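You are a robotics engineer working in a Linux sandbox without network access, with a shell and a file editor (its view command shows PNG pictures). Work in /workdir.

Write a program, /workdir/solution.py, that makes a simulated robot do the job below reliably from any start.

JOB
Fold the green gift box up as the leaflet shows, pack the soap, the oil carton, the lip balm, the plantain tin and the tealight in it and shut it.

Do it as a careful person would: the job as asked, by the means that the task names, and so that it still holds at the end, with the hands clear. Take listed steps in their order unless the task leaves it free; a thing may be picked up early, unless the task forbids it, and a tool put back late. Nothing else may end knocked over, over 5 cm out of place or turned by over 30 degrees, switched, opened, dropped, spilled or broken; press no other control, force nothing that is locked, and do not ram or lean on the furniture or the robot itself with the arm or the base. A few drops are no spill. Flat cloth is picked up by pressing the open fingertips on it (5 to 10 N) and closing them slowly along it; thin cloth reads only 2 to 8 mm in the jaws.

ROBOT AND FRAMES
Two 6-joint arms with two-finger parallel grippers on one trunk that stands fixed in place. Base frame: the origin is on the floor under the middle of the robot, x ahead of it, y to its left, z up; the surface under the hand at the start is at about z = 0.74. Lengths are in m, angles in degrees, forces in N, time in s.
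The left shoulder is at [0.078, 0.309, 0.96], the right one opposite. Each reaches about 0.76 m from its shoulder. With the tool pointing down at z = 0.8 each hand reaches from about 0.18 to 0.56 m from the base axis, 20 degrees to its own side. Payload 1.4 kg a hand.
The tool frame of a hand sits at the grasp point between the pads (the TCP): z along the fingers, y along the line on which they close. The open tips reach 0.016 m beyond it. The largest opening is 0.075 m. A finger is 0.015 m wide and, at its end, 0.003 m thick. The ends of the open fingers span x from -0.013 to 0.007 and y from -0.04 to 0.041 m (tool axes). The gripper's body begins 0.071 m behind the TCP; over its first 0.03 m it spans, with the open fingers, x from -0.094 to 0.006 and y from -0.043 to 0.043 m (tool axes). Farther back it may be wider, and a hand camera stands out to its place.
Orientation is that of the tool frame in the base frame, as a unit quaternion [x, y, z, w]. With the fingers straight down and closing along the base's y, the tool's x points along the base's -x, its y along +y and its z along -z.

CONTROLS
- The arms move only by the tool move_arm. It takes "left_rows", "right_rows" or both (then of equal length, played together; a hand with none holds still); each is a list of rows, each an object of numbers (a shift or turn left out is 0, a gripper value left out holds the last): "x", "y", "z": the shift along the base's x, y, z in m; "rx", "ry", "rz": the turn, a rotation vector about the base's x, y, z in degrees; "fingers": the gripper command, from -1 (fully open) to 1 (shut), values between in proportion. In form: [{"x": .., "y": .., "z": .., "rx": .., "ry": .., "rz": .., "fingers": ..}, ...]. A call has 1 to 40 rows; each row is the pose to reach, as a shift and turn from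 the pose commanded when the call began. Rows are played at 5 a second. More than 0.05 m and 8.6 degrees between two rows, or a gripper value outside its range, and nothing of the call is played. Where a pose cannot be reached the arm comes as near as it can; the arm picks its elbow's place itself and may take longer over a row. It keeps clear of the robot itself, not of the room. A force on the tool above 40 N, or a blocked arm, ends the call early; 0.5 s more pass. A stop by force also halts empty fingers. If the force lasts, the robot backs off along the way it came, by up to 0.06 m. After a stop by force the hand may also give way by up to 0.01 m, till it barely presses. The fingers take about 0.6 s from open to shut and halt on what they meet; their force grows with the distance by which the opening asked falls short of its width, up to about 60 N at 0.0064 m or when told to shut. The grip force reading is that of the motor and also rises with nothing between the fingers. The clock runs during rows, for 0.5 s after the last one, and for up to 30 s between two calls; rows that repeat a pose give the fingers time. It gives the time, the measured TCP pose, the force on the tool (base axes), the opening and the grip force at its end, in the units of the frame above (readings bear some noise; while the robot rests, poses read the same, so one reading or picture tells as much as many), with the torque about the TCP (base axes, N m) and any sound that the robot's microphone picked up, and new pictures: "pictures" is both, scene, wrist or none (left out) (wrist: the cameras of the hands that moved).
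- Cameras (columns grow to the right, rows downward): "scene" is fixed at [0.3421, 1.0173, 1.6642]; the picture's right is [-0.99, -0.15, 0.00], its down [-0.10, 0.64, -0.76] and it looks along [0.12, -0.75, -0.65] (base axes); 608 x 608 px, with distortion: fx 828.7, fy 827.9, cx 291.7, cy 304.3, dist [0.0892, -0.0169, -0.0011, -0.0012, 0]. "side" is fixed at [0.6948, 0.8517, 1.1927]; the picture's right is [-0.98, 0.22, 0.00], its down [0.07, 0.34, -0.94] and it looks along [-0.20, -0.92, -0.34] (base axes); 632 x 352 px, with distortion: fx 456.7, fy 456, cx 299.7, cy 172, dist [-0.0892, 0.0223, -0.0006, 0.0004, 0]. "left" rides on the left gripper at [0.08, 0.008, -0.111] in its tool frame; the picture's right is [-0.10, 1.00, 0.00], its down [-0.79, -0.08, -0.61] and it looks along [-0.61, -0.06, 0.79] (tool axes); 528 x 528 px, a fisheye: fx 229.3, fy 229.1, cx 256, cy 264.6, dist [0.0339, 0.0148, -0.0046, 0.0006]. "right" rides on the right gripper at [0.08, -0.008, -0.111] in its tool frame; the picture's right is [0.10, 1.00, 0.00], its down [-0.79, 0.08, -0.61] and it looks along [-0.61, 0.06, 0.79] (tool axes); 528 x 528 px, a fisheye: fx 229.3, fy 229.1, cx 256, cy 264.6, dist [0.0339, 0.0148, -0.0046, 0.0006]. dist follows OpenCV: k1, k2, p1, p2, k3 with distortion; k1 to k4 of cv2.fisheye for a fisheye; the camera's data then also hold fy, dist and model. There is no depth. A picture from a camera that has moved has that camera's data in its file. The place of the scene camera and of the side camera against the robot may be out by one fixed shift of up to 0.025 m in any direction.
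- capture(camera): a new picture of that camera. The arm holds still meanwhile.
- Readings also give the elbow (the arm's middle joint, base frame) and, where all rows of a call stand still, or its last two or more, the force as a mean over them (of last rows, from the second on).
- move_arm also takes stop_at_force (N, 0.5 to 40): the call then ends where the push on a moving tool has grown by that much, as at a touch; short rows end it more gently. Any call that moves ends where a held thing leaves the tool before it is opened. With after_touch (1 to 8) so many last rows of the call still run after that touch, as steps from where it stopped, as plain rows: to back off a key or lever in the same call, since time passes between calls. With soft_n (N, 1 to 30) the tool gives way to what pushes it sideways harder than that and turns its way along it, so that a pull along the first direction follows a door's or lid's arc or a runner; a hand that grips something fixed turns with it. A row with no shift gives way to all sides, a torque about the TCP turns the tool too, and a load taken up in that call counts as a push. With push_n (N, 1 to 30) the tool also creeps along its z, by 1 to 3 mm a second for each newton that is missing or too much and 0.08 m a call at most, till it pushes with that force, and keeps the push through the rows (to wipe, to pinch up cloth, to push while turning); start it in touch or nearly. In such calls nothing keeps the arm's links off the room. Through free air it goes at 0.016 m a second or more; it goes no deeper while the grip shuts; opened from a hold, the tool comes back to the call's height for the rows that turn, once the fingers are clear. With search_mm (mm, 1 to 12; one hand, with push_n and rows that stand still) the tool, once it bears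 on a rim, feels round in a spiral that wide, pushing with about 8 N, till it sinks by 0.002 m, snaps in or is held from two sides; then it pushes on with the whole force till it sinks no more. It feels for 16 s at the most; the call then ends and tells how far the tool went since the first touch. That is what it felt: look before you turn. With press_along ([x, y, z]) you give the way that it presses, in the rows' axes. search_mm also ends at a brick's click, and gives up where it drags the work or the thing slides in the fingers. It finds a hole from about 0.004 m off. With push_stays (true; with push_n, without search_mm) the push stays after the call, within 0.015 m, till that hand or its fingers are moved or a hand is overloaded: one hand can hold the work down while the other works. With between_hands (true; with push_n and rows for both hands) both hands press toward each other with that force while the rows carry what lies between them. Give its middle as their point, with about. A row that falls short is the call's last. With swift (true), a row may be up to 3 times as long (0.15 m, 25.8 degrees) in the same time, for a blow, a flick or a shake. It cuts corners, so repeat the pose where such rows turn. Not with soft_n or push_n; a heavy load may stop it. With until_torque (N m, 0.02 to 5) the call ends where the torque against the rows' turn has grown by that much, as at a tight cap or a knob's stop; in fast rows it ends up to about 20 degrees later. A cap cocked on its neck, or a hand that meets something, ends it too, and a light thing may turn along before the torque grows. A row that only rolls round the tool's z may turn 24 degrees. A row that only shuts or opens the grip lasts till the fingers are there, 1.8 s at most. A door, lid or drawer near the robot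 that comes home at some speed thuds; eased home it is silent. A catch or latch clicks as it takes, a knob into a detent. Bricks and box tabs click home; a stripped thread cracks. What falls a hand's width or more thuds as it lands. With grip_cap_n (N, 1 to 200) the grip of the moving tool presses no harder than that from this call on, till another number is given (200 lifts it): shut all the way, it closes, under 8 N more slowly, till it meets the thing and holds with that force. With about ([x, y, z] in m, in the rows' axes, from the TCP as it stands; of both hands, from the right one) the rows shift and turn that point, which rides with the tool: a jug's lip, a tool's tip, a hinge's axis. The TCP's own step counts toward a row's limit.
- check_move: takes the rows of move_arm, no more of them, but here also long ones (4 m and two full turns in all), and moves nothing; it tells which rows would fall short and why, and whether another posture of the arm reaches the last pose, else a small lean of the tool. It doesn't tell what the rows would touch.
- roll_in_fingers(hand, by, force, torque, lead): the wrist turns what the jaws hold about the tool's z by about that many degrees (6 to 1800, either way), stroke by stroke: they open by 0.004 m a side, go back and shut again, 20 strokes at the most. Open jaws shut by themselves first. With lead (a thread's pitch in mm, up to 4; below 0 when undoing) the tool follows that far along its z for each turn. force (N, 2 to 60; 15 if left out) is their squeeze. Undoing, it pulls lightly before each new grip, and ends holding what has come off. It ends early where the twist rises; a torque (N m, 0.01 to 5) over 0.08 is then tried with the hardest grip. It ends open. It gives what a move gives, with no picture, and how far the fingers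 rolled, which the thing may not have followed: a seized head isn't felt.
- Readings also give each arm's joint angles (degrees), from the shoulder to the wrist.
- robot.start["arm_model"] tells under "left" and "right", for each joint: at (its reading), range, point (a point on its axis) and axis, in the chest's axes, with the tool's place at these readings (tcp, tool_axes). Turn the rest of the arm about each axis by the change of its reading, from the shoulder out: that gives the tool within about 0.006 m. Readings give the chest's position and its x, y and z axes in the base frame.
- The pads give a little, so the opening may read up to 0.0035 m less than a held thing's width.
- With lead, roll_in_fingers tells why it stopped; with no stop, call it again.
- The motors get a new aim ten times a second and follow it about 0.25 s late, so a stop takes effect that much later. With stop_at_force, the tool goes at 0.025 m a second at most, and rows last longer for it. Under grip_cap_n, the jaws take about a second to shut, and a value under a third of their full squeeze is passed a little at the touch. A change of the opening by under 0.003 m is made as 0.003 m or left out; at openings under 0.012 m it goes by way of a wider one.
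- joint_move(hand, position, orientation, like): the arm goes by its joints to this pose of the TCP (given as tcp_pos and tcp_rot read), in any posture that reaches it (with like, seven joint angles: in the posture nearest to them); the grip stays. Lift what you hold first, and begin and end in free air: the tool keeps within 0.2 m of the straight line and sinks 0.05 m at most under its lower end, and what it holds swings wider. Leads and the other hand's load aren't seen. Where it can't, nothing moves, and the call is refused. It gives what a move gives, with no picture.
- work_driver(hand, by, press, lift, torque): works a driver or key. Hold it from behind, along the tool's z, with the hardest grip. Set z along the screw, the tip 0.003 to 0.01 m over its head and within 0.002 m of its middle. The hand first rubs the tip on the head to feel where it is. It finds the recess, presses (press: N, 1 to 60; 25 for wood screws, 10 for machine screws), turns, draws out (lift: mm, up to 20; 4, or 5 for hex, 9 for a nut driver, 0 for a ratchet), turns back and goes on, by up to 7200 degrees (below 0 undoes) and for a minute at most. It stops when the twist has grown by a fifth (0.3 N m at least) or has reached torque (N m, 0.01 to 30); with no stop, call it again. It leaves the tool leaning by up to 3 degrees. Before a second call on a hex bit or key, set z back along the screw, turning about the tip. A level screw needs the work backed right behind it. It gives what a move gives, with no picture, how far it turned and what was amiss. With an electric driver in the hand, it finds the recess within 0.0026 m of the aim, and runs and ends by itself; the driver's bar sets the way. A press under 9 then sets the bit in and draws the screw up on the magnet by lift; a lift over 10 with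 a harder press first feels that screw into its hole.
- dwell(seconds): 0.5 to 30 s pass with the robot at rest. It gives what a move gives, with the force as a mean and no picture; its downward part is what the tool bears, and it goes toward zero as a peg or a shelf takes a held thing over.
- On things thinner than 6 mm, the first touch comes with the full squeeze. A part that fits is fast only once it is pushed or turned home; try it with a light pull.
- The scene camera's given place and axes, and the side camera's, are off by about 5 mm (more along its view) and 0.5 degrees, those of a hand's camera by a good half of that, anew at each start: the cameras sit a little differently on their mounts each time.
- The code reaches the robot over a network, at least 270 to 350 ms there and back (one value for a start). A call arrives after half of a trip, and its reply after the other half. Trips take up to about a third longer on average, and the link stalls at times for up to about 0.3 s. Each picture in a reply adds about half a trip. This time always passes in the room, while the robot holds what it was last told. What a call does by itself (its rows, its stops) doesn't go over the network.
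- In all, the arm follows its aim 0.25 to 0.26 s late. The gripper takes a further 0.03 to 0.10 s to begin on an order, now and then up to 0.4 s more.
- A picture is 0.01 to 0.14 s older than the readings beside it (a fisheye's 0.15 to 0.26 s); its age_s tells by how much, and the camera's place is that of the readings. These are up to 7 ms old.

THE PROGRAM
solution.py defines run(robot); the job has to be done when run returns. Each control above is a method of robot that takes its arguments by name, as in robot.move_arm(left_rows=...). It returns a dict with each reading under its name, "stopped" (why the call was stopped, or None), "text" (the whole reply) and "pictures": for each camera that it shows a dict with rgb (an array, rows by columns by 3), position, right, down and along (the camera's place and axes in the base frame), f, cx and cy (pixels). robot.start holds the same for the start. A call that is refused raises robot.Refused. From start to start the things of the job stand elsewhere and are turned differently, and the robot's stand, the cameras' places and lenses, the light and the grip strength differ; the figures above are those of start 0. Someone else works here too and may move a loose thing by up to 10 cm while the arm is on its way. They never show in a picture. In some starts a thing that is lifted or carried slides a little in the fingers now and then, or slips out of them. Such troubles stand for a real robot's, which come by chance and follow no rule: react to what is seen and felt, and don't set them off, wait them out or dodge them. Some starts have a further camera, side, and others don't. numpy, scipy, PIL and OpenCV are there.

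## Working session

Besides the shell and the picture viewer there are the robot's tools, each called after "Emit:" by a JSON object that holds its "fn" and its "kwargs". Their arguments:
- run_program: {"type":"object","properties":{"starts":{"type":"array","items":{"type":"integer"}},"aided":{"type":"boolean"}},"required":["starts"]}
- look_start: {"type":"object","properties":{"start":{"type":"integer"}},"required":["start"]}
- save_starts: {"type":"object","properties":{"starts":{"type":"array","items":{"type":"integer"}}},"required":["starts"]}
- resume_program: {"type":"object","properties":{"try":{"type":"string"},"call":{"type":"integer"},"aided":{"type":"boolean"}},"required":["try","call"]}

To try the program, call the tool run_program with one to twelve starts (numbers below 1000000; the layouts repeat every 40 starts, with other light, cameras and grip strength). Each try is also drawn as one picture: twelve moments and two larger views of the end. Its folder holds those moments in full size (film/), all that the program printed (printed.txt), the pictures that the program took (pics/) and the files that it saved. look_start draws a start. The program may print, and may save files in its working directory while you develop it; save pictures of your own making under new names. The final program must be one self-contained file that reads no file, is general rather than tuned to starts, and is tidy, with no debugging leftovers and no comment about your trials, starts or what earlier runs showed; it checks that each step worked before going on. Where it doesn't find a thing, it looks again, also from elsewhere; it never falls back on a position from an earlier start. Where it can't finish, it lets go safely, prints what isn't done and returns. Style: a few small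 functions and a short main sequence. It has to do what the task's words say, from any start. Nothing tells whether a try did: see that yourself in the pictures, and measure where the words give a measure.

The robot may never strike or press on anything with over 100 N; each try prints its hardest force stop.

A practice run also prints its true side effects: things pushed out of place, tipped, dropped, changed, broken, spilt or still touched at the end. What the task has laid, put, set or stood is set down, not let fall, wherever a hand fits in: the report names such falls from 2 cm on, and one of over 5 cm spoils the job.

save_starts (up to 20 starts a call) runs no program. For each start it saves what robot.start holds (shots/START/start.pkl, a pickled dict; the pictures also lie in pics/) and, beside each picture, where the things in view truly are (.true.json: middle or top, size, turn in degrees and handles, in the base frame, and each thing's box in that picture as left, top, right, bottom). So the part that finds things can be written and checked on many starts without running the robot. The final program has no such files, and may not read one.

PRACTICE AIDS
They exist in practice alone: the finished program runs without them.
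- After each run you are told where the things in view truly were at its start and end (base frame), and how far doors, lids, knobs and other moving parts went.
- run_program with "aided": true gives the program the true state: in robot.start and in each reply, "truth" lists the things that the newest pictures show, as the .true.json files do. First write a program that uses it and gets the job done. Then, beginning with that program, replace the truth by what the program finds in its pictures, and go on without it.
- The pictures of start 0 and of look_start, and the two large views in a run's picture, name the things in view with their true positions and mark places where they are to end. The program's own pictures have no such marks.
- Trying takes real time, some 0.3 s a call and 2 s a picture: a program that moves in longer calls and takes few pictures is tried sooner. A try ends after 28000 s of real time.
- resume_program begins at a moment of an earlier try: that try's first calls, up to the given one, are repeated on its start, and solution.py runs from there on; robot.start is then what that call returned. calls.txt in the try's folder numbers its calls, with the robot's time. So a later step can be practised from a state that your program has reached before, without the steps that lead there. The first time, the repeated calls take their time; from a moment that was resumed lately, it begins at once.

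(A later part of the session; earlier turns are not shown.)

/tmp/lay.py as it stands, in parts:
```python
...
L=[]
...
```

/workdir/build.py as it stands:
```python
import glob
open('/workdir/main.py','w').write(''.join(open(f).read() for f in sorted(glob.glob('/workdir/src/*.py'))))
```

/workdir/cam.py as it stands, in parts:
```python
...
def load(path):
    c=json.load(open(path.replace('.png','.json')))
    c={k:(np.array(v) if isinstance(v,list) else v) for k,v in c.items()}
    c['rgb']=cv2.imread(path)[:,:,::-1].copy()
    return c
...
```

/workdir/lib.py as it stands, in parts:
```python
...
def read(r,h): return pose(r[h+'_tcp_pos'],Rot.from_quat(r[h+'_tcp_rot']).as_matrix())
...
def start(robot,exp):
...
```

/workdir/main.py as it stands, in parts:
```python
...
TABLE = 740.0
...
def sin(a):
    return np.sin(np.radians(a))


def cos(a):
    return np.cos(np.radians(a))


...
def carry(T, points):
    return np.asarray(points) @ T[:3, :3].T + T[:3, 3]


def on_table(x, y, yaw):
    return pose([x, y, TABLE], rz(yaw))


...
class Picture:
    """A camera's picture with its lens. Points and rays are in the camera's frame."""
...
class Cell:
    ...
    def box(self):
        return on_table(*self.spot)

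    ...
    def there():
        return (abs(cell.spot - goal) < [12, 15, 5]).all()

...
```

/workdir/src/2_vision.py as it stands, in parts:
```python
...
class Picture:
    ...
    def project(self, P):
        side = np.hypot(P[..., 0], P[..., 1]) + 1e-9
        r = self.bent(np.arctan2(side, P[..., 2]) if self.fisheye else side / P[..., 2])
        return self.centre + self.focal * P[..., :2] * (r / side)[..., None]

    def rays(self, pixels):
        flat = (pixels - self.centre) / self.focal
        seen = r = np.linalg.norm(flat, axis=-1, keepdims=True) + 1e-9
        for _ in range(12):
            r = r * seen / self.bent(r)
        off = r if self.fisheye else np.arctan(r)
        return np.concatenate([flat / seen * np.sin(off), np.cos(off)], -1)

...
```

```bash
cd /workdir && cat > /tmp/t5.py <<'EOF'
import sys; sys.path.insert(0,'/tmp')
from lay import L
import main as M, numpy as np, pickle, cv2, json
N=['soap','oil carton','lip balm','plantain tin','tealight']
print({n:set(tuple(T[n]['size']) for T in L) for n in N})
rows=[]
for n in N:
    row=[]
    for s in range(0,40):
        S=pickle.load(open(f'/workdir/shots/{s}/start.pkl','rb'))
        for c in ('scene','left','right'):
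            for t in json.load(open(f'/workdir/shots/{s}/pics/000_{c}.true.json'))['things']:
                if t['name']==n and (c=='scene')==(len(row)<9) and len(row)<15 and (s%3==0 or c!='scene'):
                    b=t['box']; x,y=(b[0]+b[2])//2,(b[1]+b[3])//2; im=cv2.copyMakeBorder(S['pictures'][c]['rgb'],40,40,40,40,0)
                    row.append(cv2.resize(im[y:y+80,x:x+80,::-1],(100,100),interpolation=cv2.INTER_CUBIC))
    rows.append(np.hstack(row+[row[0]*0]*(15-len(row))))
cv2.imwrite('v/a.png',np.vstack(rows))
EOF
python3 /tmp/t5.py
```

```text
{'soap': {(0.044, 0.07, 0.021)}, 'oil carton': {(0.023, 0.084, 0.022)}, 'lip balm': {(0.023, 0.074, 0.022)}, 'plantain tin': {(0.04, 0.04, 0.019)}, 'tealight': {(0.038, 0.038, 0.017)}}Traceback (most recent call last):
  File "/tmp/t5.py", line 15, in <module>
    row.append(cv2.resize(im[y:y+80,x:x+80,::-1],(100,100),interpolation=cv2.INTER_CUBIC))
               ~~~~~~~~~~^^^^^^^^^^^^^^^^^^^^^^^^^^^^^^^^^^^^^^^^^^^^^^^^^^^^^^^^^^^^^^^^
cv2.error: OpenCV(4.12.0) /io/opencv/modules/imgproc/src/resize.cpp:4208: error: (-215:Assertion failed) !ssize.empty() in function 'resize'
```

View /workdir/v/a.png

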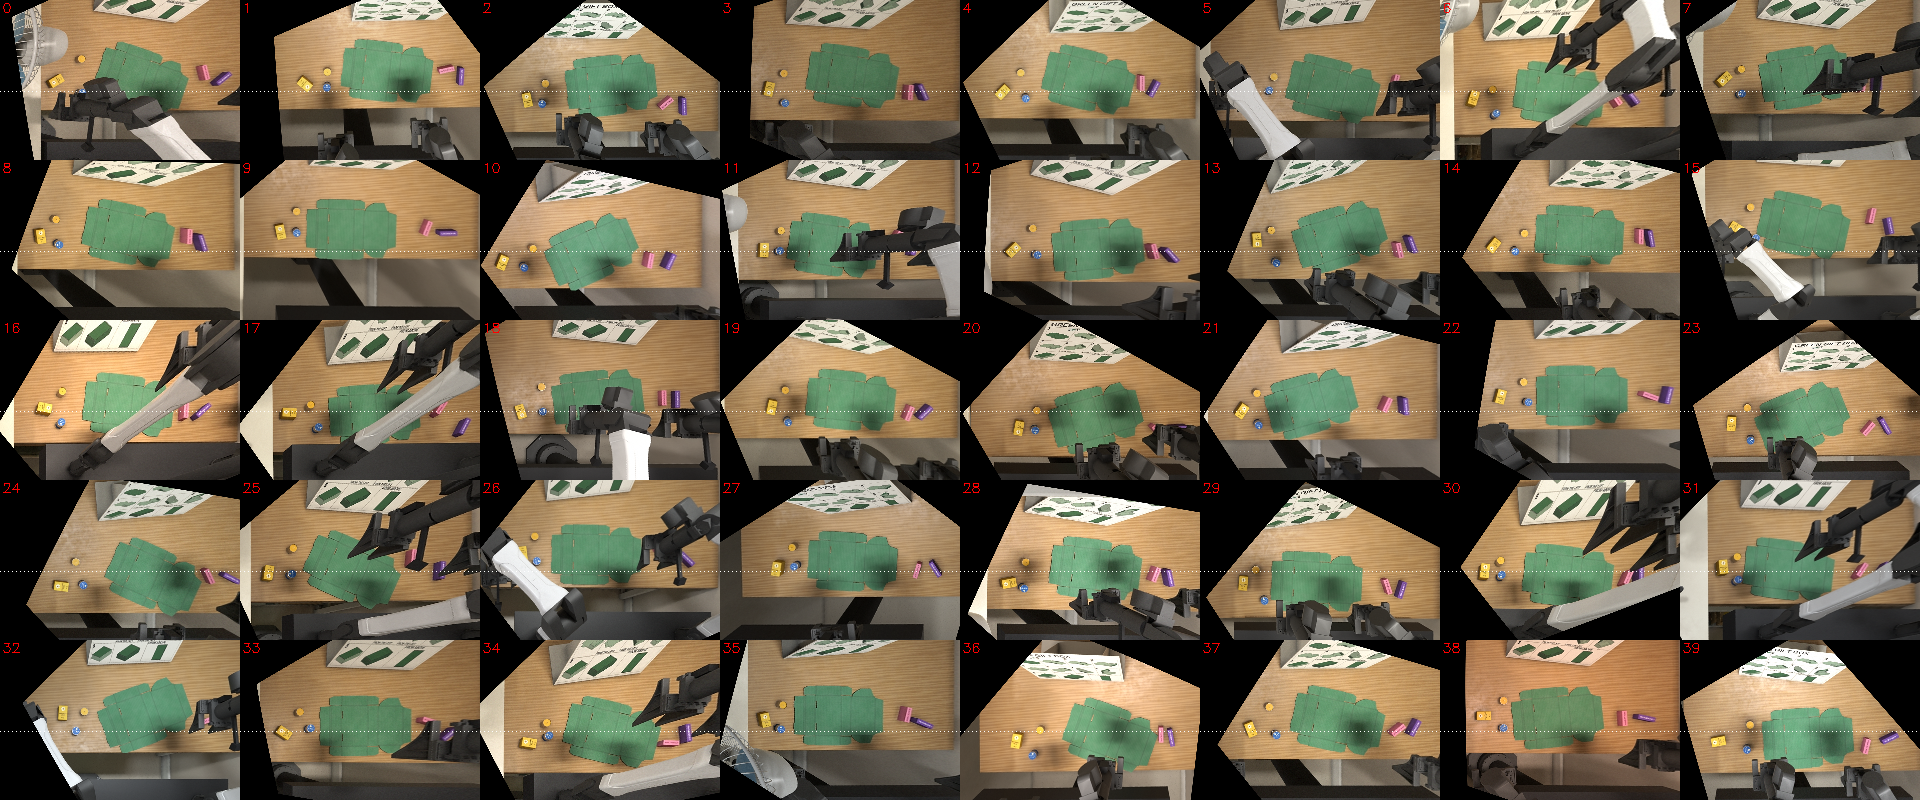

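```bash
cd /workdir && sed -i "s/b=t\['box'\]; x,y=(b\[0\]+b\[2\])\/\/2,(b\[1\]+b\[3\])\/\/2;/P=M.Picture(S['pictures'][c]); x,y=P.project(M.carry(np.linalg.inv(P.pose),np.array(t['centre'])*1e3)).astype(int).clip(0,520);/" /tmp/t5.py && python3 /tmp/t5.py && python3 -c "
import pickle,numpy as np
for s in range(40):
    c=pickle.load(open(f'shots/{s}/start.pkl','rb'))['pictures']['scene']; print(s,np.round(c['position'],1).tolist(),round(c['f']),c['rgb'].shape[:2],end=' | ')"
```

```text
{'soap': {(0.044, 0.07, 0.021)}, 'oil carton': {(0.023, 0.084, 0.022)}, 'lip balm': {(0.023, 0.074, 0.022)}, 'plantain tin': {(0.04, 0.04, 0.019)}, 'tealight': {(0.038, 0.038, 0.017)}}
0 [0.3, 1.0, 1.7] 829 (608, 608) | 1 [1.0, 0.1, 1.6] 596 (608, 608) | 2 [0.8, 0.4, 1.6] 632 (608, 608) | 3 [0.5, 0.7, 1.5] 629 (608, 608) | 4 [0.8, 0.4, 1.6] 582 (608, 608) | 5 [0.2, 0.5, 1.7] 525 (608, 608) | 6 [-0.6, 1.5, 2.1] 829 (608, 608) | 7 [0.2, 1.0, 1.5] 829 (608, 608) | 8 [0.7, 0.8, 1.4] 694 (608, 608) | 9 [1.0, 0.6, 1.6] 514 (608, 608) | 10 [0.8, 0.7, 1.4] 646 (608, 608) | 11 [0.3, 1.0, 1.6] 829 (608, 608) | 12 [0.5, 0.7, 1.4] 596 (608, 608) | 13 [0.7, 0.6, 1.5] 628 (608, 608) | 14 [0.8, 0.5, 1.5] 613 (608, 608) | 15 [0.3, 0.9, 1.9] 829 (608, 608) | 16 [-0.3, 0.8, 1.5] 745 (608, 608) | 17 [-0.2, 0.9, 1.5] 829 (608, 608) | 18 [0.4, 0.6, 1.6] 536 (608, 608) | 19 [0.9, 0.5, 1.5] 596 (608, 608) | 20 [0.7, 0.4, 1.5] 611 (608, 608) | 21 [0.8, 0.6, 1.4] 583 (608, 608) | 22 [0.6, 0.7, 1.5] 686 (608, 608) | 23 [0.8, 0.3, 1.6] 580 (608, 608) | 24 [0.7, 0.5, 1.5] 602 (608, 608) | 25 [0.0, 1.0, 1.6] 829 (608, 608) | 26 [0.1, 0.5, 1.7] 592 (608, 608) | 27 [0.9, -0.5, 1.5] 540 (608, 608) | 28 [0.8, 0.9, 1.6] 829 (608, 608) | 29 [0.7, 0.5, 1.7] 662 (608, 608) | 30 [-0.0, 0.7, 1.3] 795 (608, 608) | 31 [-0.3,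 1.2, 1.7] 829 (608, 608) | 32 [0.1, 0.4, 1.7] 647 (608, 608) | 33 [0.3, 0.8, 1.4] 669 (608, 608) | 34 [-0.0, 1.0, 1.5] 829 (608, 608) | 35 [0.8, 1.1, 1.6] 829 (608, 608) | 36 [0.9, -0.3, 1.6] 565 (608, 608) | 37 [0.8, 0.6, 1.6] 683 (608, 608) | 38 [0.5, 0.7, 1.6] 633 (608, 608) | 39 [0.8, 0.3, 1.7] 663 (608, 608) | 
```

View /workdir/v/a.png

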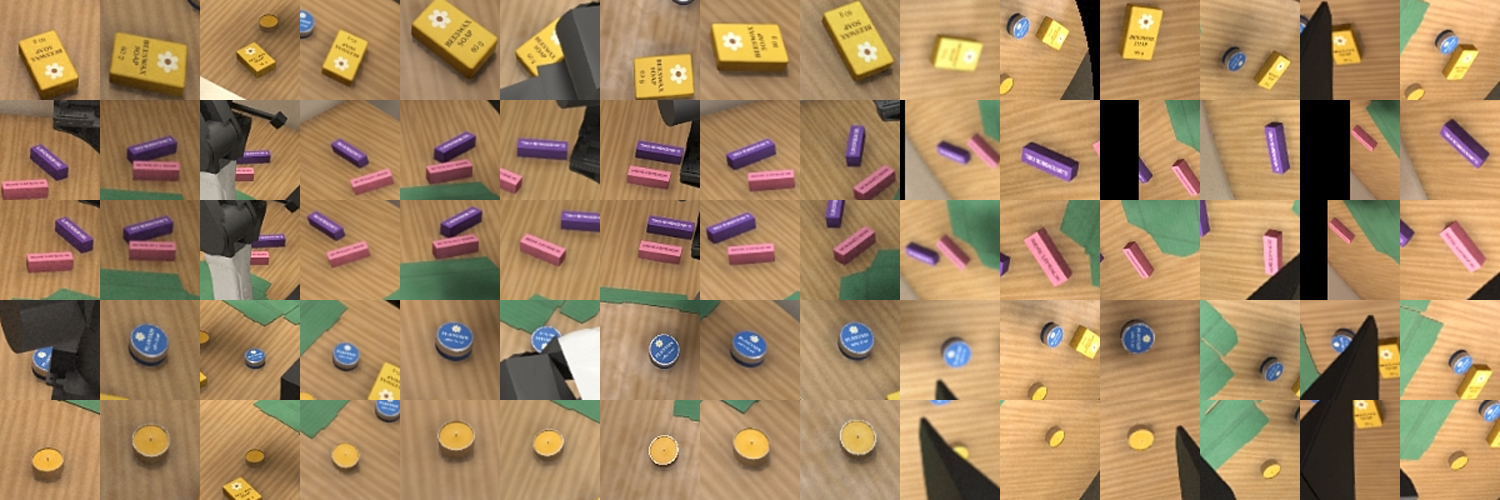

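```bash
cd /workdir && cat > /tmp/t6.py <<'EOF'
import sys; sys.path.insert(0,'/tmp')
import main as M, numpy as np, pickle, cv2, json
np.set_printoptions(precision=2,suppress=True,linewidth=200)
N=['soap','oil carton','lip balm','plantain tin','tealight']
D={n:[] for n in N+['wood','woodvar']}
for s in range(40):
    S=pickle.load(open(f'/workdir/shots/{s}/start.pkl','rb'))
    for c in ('scene','left','right'):
        P=M.Picture(S['pictures'][c]); lg=np.log(P.rgb+8); ch=np.dstack([lg[...,0]-lg[...,1],lg[...,1]-lg[...,2]])
        w=(ch[...,0]>.15)&(ch[...,1]>.2)&(P.value>70); wood=np.median(ch[w],0); D['wood'].append(wood); D['woodvar'].append(np.percentile(ch[w]-wood,99,axis=0))
        for t in json.load(open(f'/workdir/shots/{s}/pics/000_{c}.true.json'))['things']:
            if t['name'] in N:
                l,u,r,d=t['box']
                if l<0 or u<0 or r-l<8: continue
                A=ch[u+(d-u)//5:d-(d-u)//3,l+(r-l)//4:r-(r-l)//4].reshape(-1,2); V=P.value[u+(d-u)//5:d-(d-u)//3,l+(r-l)//4:r-(r-l)//4]
                if len(A) and np.median(V)>80: D[t['name']].append(np.median(A,0)-wood)
for n,v in D.items(): v=np.array(v); print(n,len(v),np.percentile(v,[2,10,50,90,98],axis=0).T.tolist().__repr__()[:0],*np.percentile(v,[2,10,50,90,98],axis=0).T)
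EOF
PYTHONPATH=. python3 /tmp/t6.py
```

```text
Traceback (most recent call last):
  File "/tmp/t6.py", line 2, in <module>
    import main as M, numpy as np, pickle, cv2, json
  File "/workdir/main.py", line 10, in <module>
    import cv2
ModuleNotFoundError: No module named 'cv2'
```

```bash
cd /workdir && echo $PYTHONPATH; PYTHONPATH=$PYTHONPATH:. python3 /tmp/t6.py
```

```text
  File "/tmp/t6.py", line 13, in <module>
    l,u,r,d=t['box']
            ~^^^^^^^
KeyError: 'box'
```

```bash
cd /workdir && sed -i "s/if t\['name'\] in N:/if t['name'] in N and 'box' in t:/" /tmp/t6.py && python3 /tmp/t6.py
```

```text
soap 118  [-0.19 -0.15 -0.05 -0.01  0.04] [0.21 0.31 0.45 0.55 0.58]
oil carton 93  [0.05 0.07 0.11 0.14 0.16] [-0.89 -0.87 -0.8  -0.71 -0.66]
lip balm 109  [0.05 0.12 0.24 0.32 0.37] [-0.51 -0.51 -0.48 -0.45 -0.43]
plantain tin 117  [-0.55 -0.52 -0.47 -0.24 -0.19] [-0.7  -0.68 -0.63 -0.43 -0.38]
tealight 109  [-0.16 -0.11 -0.    0.05  0.07] [0.19 0.24 0.4  0.64 0.7 ]
wood 120  [0.17 0.19 0.23 0.25 0.27] [0.3  0.32 0.36 0.38 0.4 ]
woodvar 120  [0.03 0.04 0.05 0.06 0.07] [0.08 0.09 0.17 0.56 0.61]
```

```bash
cd /workdir && python3 - <<'EOF'
s=open('src/2_vision.py').read()
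s+='''# Colours as log(red / green) and log(green / blue), less those of the table's wood.
COLOURS = {"wood": (0, 0), "grey": (-0.2, -0.3), "green": (-0.65, -0.1), "yellow": (-0.03, 0.4),
           "purple": (0.11, -0.8), "pink": (0.24, -0.48), "blue": (-0.5, -0.65)}


def patches(picture, colour):
    """The convex outlines of the patches of a colour."""
    hue = -np.diff(np.log(picture.rgb + 8), axis=2)
    hue -= np.median(hue[(hue[..., 0] > 0.15) & (hue[..., 1] > 0.2) & (picture.value > 70)], axis=0)
    nearest = np.argmin([((hue - centre) ** 2).sum(2) for centre in COLOURS.values()], axis=0)
    mask = np.uint8((nearest == list(COLOURS).index(colour)) & (picture.value > 35))
    for clean in (cv2.MORPH_OPEN, cv2.MORPH_CLOSE):
        mask = cv2.morphologyEx(mask, clean, np.ones((3, 3), np.uint8))
    outlines = cv2.findContours(mask, cv2.RETR_EXTERNAL, cv2.CHAIN_APPROX_SIMPLE)[0]
    return [cv2.convexHull(np.float32(outline)) for outline in outlines if cv2.contourArea(outline) > 50]


class Thing:
    """Something to pack: a carton, or a round thing if it is as long as wide. Its yaw is that of its length."""

    def __init__(self, name, colour, size, slot):
        self.name, self.colour, self.slot = name, colour, slot
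        self.length, self.width, self.height = size
        self.round, self.spot = self.length == self.width, None
        around = np.arange(0, 360, 15)
        shape = np.c_[cos(around), sin(around)]
        self.outline = (shape if self.round else np.clip(shape * 2 ** 0.5, -1, 1)) * size[:2] / 2

    def rim(self, spot=None, height=None):
        level = np.full(len(self.outline), self.height if height is None else height)
        return carry(on_table(*(self.spot if spot is None else spot)), np.c_[self.outline, level])

    def sightings(self, picture, camera, floor=0):
        """Where the patches of its colour would put it, each with how well its outline fits there."""
        def fit(spot):
            solid = np.r_[self.rim(spot, floor + self.height), self.rim(spot, floor + self.round * self.height / 2)]
            hull = cv2.convexHull(np.float32(picture.project(carry(view, solid))))
            shared = cv2.intersectConvexConvex(hull, patch)[0]
            return shared / (cv2.contourArea(hull) + cv2.contourArea(patch) - shared)

        view, found = np.linalg.inv(camera), []
        for patch in patches(picture, self.colour):
            ray = camera[:3, :3] @ picture.rays(np.array(cv2.minAreaRect(patch)[0]))
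            x, y, _ = camera[:3, 3] + ray * (TABLE + floor + 0.6 * self.height - camera[2, 3]) / ray[2]
            if ray[2] < -0.2 and 150 < x < 750 and abs(y) < 750:
                spot = max((np.array([x, y, yaw]) for yaw in range(-90, 90, 10)), key=fit)
                for step in (4, 2, 2, 1, 1, 0.5):
                    spot = max(spot + step * np.r_[np.zeros((1, 3)), np.eye(3), -np.eye(3)], key=fit)
                found.append((fit(spot), spot))
        return found


'''
open('src/2_vision.py','w').write(s)
EOF
cat > src/6_pack.py <<'EOF'
# ---------------------------------------------------------------- packing

def things_to_pack():
    """Each with its colour, its length, width and height, and its place in the box."""
    return [Thing("soap", "yellow", (70, 44, 21), (48, 17)),
            Thing("oil carton", "purple", (84, 23, 22), (42, -31)),
            Thing("lip balm", "pink", (74, 23, 22), (-46, -31)),
            Thing("plantain tin", "blue", (40, 40, 19), (-63, 17)),
            Thing("tealight", "yellow", (38, 38, 17), (-15, 17))]


EOF
python3 build.py; cat > /tmp/t7.py <<'EOF'
import sys,time; sys.path.insert(0,'/tmp')
from lay import L
import main as M, numpy as np, pickle, cv2, json
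np.set_printoptions(precision=2,suppress=True,linewidth=200)
T=M.things_to_pack(); R={t.name:[] for t in T}; t0=time.time()
for s in range(40):
    S=pickle.load(open(f'/workdir/shots/{s}/start.pkl','rb'))
    for c in ('scene','left','right'):
        P=M.Picture(S['pictures'][c])
        for t in T:
            tr=L[s][t.name]
            for f,sp in t.sightings(P,P.pose):
                e=np.linalg.norm(sp[:2]-np.array(tr['centre'][:2])*1e3); R[t.name].append((f,e,c=='scene',(sp[2]-tr['yaw'])%180-90))
                if e>50 and f>.55: print('false',s,c,t.name,round(f,2),sp)
for n,r in R.items():
    r=np.array(r)
    for sc in (0,1):
        g=r[(r[:,1]<50)&(r[:,2]==sc)]; print(n,sc,len(g),np.percentile(g[:,0],[5,15,30,50,90]),np.percentile(abs(g[g[:,0]>.7,3]),[50,90]))
print(time.time()-t0)
EOF
python3 /tmp/t7.py
```

```text
false 0 left lip balm 0.66 [ 558.25 -490.02  -43.  ]
false 0 left tealight 0.58 [436.81 332.17 -82.  ]
false 3 left lip balm 0.69 [ 370.75 -180.06  -26.  ]
false 4 left oil carton 0.84 [ 416.31 -431.74  -34.5 ]
false 4 left lip balm 0.71 [ 443.39 -358.93  -10.  ]
false 8 left lip balm 0.86 [ 419.54 -328.46  -16.5 ]
false 9 left lip balm 0.85 [ 465.76 -332.66  -30.  ]
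false 9 right soap 0.89 [535.62 487.87  10.  ]
false 9 right tealight 0.87 [644.07 398.74 -80.  ]
false 10 left lip balm 0.95 [ 322.   -314.09  -14.5 ]
false 14 left oil carton 0.69 [ 450.98 -515.89   15.  ]
false 14 left lip balm 0.88 [ 464.37 -457.54   -3.  ]
false 17 left oil carton 0.84 [ 358.74 -502.94  -30.  ]
false 18 right soap 0.91 [416.97 457.2   24.5 ]
false 18 right tealight 0.91 [551.37 353.48 -93.5 ]
false 23 right tealight 0.79 [472.   269.22 -68.  ]
false 25 left lip balm 0.93 [ 468.63 -291.36    2.  ]
false 25 right soap 0.76 [420.53 574.23   5.  ]
false 25 right oil carton 0.73 [ 386.86 -312.79  -12.  ]
false 25 right plantain tin 0.64 [411.35 440.22 -76.  ]
false 25 right tealight 0.89 [557.02 432.39 -69.  ]
false 26 scene tealight 0.62 [496.47 384.61 -71.  ]
false 26 left lip balm 0.78 [ 396.8  -262.02   21.  ]
false 26 right soap 0.91 [485.94 444.51   7.5 ]
false 26 right plantain tin 0.59 [447.63 376.23 -89.  ]
false 26 right tealight 0.94 [577.85 375.83 -81.  ]
false 28 right soap 0.91 [392.46 370.9  -86.  ]
false 33 left oil carton 0.77 [ 424.07 -427.85  -52.  ]
false 35 scene plantain tin 0.81 [268.71 498.4  -68.  ]
false 35 scene plantain tin 0.6 [177.68 457.44 -80.  ]
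false 37 right soap 0.75 [381.52 290.07  -7.  ]
false 38 left lip balm 0.78 [ 399.81 -266.08   14.5 ]
soap 0 72 [0.48 0.79 0.85 0.89 0.95] [3.  7.8]
soap 1 39 [0.87 0.92 0.93 0.93 0.96] [1.  2.2]
oil carton 0 58 [0.57 0.68 0.74 0.76 0.87] [ 4.5 10.5]
oil carton 1 36 [0.48 0.67 0.75 0.78 0.85] [4.5 8. ]
lip balm 0 63 [0.63 0.78 0.84 0.87 0.95] [3.  8.7]
lip balm 1 39 [0.35 0.59 0.88 0.91 0.94] [2.  4.5]
plantain tin 0 71 [0.41 0.45 0.5  0.54 0.72] [72.  83.5]Traceback (most recent call last):
  File "/tmp/t7.py", line 18, in <module>
    g=r[(r[:,1]<50)&(r[:,2]==sc)]; print(n,sc,len(g),np.percentile(g[:,0],[5,15,30,50,90]),np.percentile(abs(g[g[:,0]>.7,3]),[50,90]))
                                                                                           ~~~~~~~~~~~~~^^^^^^^^^^^^^^^^^^^^^^^^^^^^^
    return _quantile_unchecked(
        a, q, axis, out, overwrite_input, method, keepdims, weights)
    return _ureduce(a,
                    func=_quantile_ureduce_func,
    ...<5 lines>...
                    overwrite_input=overwrite_input,
                    method=method)
    r = func(a, **kwargs)
    result = _quantile(arr,
                       quantiles=q,
    ...<2 lines>...
                       out=out,
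                       weights=wgt)
    slices_having_nans = np.isnan(arr[-1, ...])
                                  ~~~^^^^^^^^^
IndexError: index -1 is out of bounds for axis 0 with size 0
```

```bash
cd /workdir && cat > /tmp/t8.py <<'EOF'
import sys; sys.path.insert(0,'/tmp')
from lay import L
import main as M, numpy as np, pickle, cv2, json
N=['soap','oil carton','lip balm','plantain tin','tealight']
PAL=np.uint8([(60,90,120),(128,128,128),(0,128,0),(0,255,255),(160,0,120),(180,130,255),(255,100,0)])
rows=[]
for n in N[1:]:
    row=[];r2=[]
    for s in range(0,40):
        S=pickle.load(open(f'/workdir/shots/{s}/start.pkl','rb'))
        for c in ('scene','left','right'):
            P=M.Picture(S['pictures'][c]); X=M.carry(np.linalg.inv(P.pose),np.array(L[s][n]['centre'])*1e3)
            if (c=='scene' and s%8==1 or c!='scene' and np.linalg.norm(X)<385) and len(row)<12:
                x,y=P.project(X).astype(int).clip(0,520)
                hue=-np.diff(np.log(P.rgb+8),axis=2); hue-=np.median(hue[(hue[...,0]>.15)&(hue[...,1]>.2)&(P.value>70)],axis=0)
                k=np.argmin([((hue-c_)**2).sum(2) for c_ in M.COLOURS.values()],axis=0)
                for im,o in ((S['pictures'][c]['rgb'][:,:,::-1],row),(PAL[k],r2)):
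                    o.append(cv2.resize(cv2.copyMakeBorder(im,35,35,35,35,0)[y:y+70,x:x+70],(120,120),interpolation=cv2.INTER_NEAREST))
    rows+=[np.hstack(r+[r[0]*0]*(12-len(r))) for r in (row,r2)]
cv2.imwrite('v/a.png',np.vstack(rows))
EOF
python3 /tmp/t8.py
```

```text
(no output)
```

View /workdir/v/a.png

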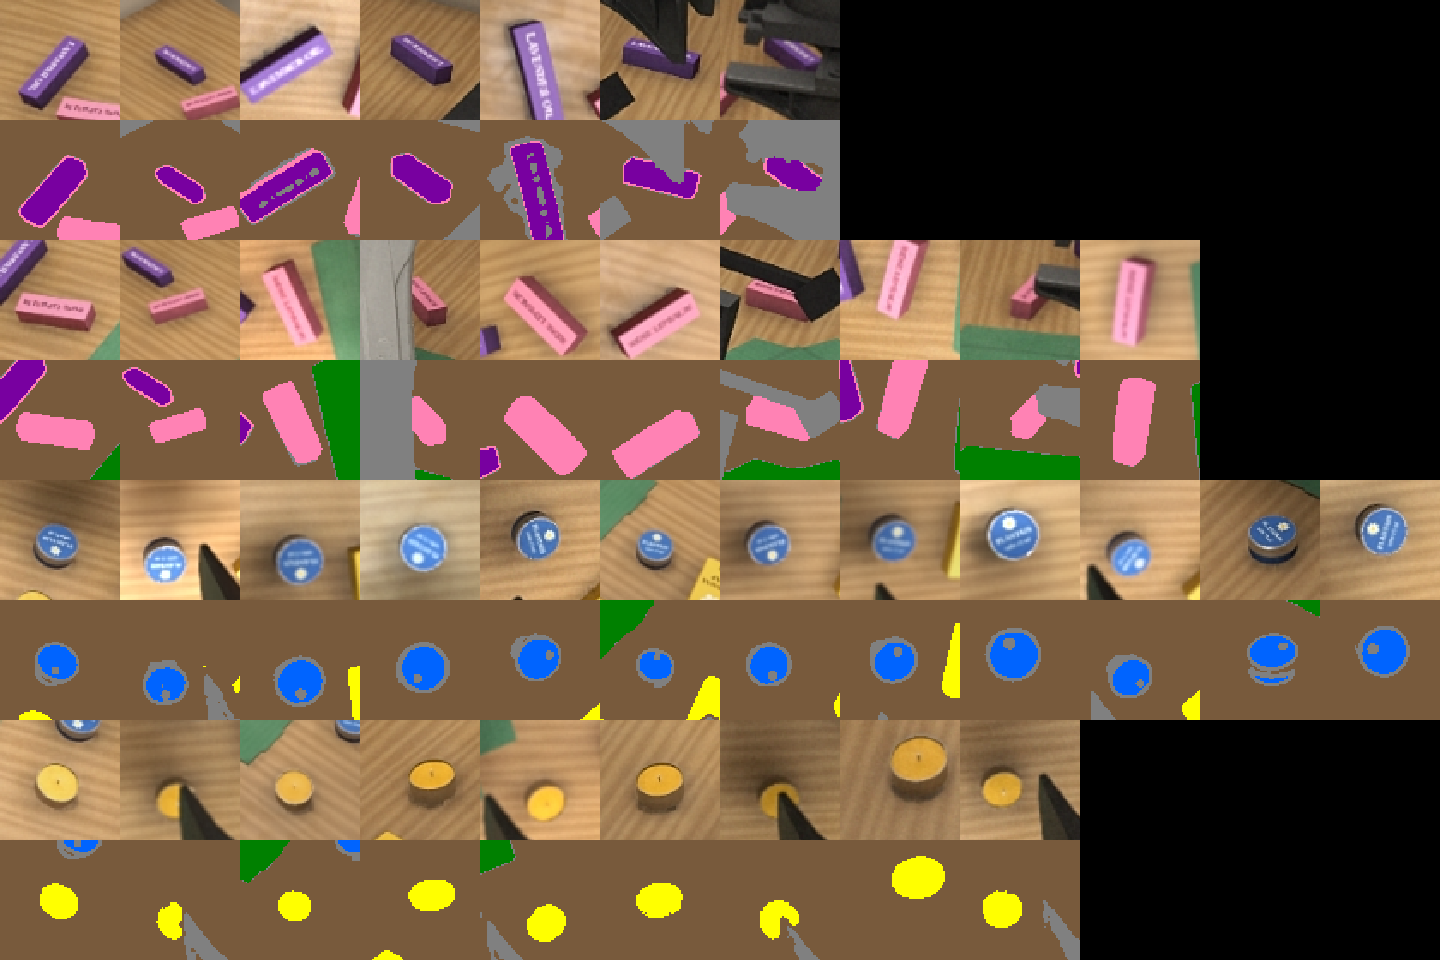

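```bash
cd /workdir && python3 - <<'EOF'
s=open('src/2_vision.py').read()
i=s.index('    def sightings')
s=s[:i]+'''    def sightings(self, picture, camera, floor=0):
        """Where the patches of its colour would put it, each with how well its outline fits there."""
        def fit(x):
            levels = [self.height] if self.round else [0, self.height]
            solid = np.concatenate([self.rim(x[:3], floor + level) for level in levels])
            hull = cv2.convexHull(np.float32(picture.project(carry(view, solid))))
            hull = np.float32(hull + (hull - hull.mean(0)) * x[3] / 100)
            shared = cv2.intersectConvexConvex(hull, patch)[0]
            return shared / (cv2.contourArea(hull) + cv2.contourArea(patch) - shared) - (x[3] / 50) ** 2

        view, found = np.linalg.inv(camera), []
        for patch in patches(picture, self.colour):
            ray = camera[:3, :3] @ picture.rays(np.array(cv2.minAreaRect(patch)[0]))
            level = TABLE + floor + self.height * (1 if self.round else 0.5)
            x, y, _ = camera[:3, 3] + ray * (level - camera[2, 3]) / ray[2]
            if ray[2] < -0.4 and 150 < x < 750 and abs(y) < 750:
                best = max((np.array([x, y, yaw, 0]) for yaw in range(-90, 90, 10)), key=fit)
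                for step in (4, 4, 2, 2, 2, 1, 1, 1, 0.5, 0.5):
                    best = max(best + step * np.r_[np.zeros((1, 4)), np.eye(4), -np.eye(4)], key=fit)
                found.append((fit(best), best[:3]))
        return found


'''
s=s.replace("for clean in (cv2.MORPH_OPEN, cv2.MORPH_CLOSE):","for clean in (cv2.MORPH_OPEN, cv2.MORPH_DILATE):").replace("cv2.contourArea(outline) > 50","cv2.contourArea(outline) > 70")
open('src/2_vision.py','w').write(s)
EOF
python3 build.py; sed -i "s/if e>50 and f>.55/if e>(50 if c=='scene' else 130) and f>.55/" /tmp/t7.py; python3 /tmp/t7.py
```

```text
false 0 scene plantain tin 0.58 [477.75 500.82 -72.5 ]
false 0 left tealight 0.66 [432.23 337.95 -77.  ]
false 3 left oil carton 0.7 [ 369.08 -221.76   18.  ]
false 3 left lip balm 0.82 [ 370.53 -180.33  -16.5 ]
false 9 left tealight 0.8 [284.01 226.09 -88.  ]
false 9 right soap 0.57 [647.2  399.33  44.  ]
false 15 left tealight 0.57 [475.86 333.43 -74.  ]
false 25 right soap 0.61 [563.2  437.63  46.  ]
false 26 scene tealight 0.61 [497.89 385.25 -78.5 ]
false 35 scene plantain tin 0.75 [273.48 502.38 -89.  ]
false 35 scene plantain tin 0.61 [182.85 460.11 -69.  ]
soap 0 71 [0.59 0.85 0.89 0.92 0.96] [ 2.5 11.4]
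soap 1 39 [0.89 0.93 0.94 0.96 0.97] [1. 2.]
oil carton 0 57 [0.84 0.9  0.92 0.93 0.96] [2.5 4.8]
oil carton 1 36 [0.59 0.89 0.92 0.93 0.96] [1. 2.]
lip balm 0 62 [0.77 0.83 0.87 0.9  0.93] [3.  6.1]
lip balm 1 39 [0.45 0.69 0.85 0.89 0.92] [2.  7.5]
plantain tin 0 74 [0.8  0.84 0.87 0.91 0.96] [56. 86.]
plantain tin 1 40 [0.87 0.93 0.94 0.95 0.96] [53.  85.3]
tealight 0 61 [0.57 0.68 0.73 0.77 0.9 ] [61.25 81.4 ]
tealight 1 40 [0.84 0.89 0.93 0.95 0.96] [65.75 81.1 ]
102.1309106349945
```

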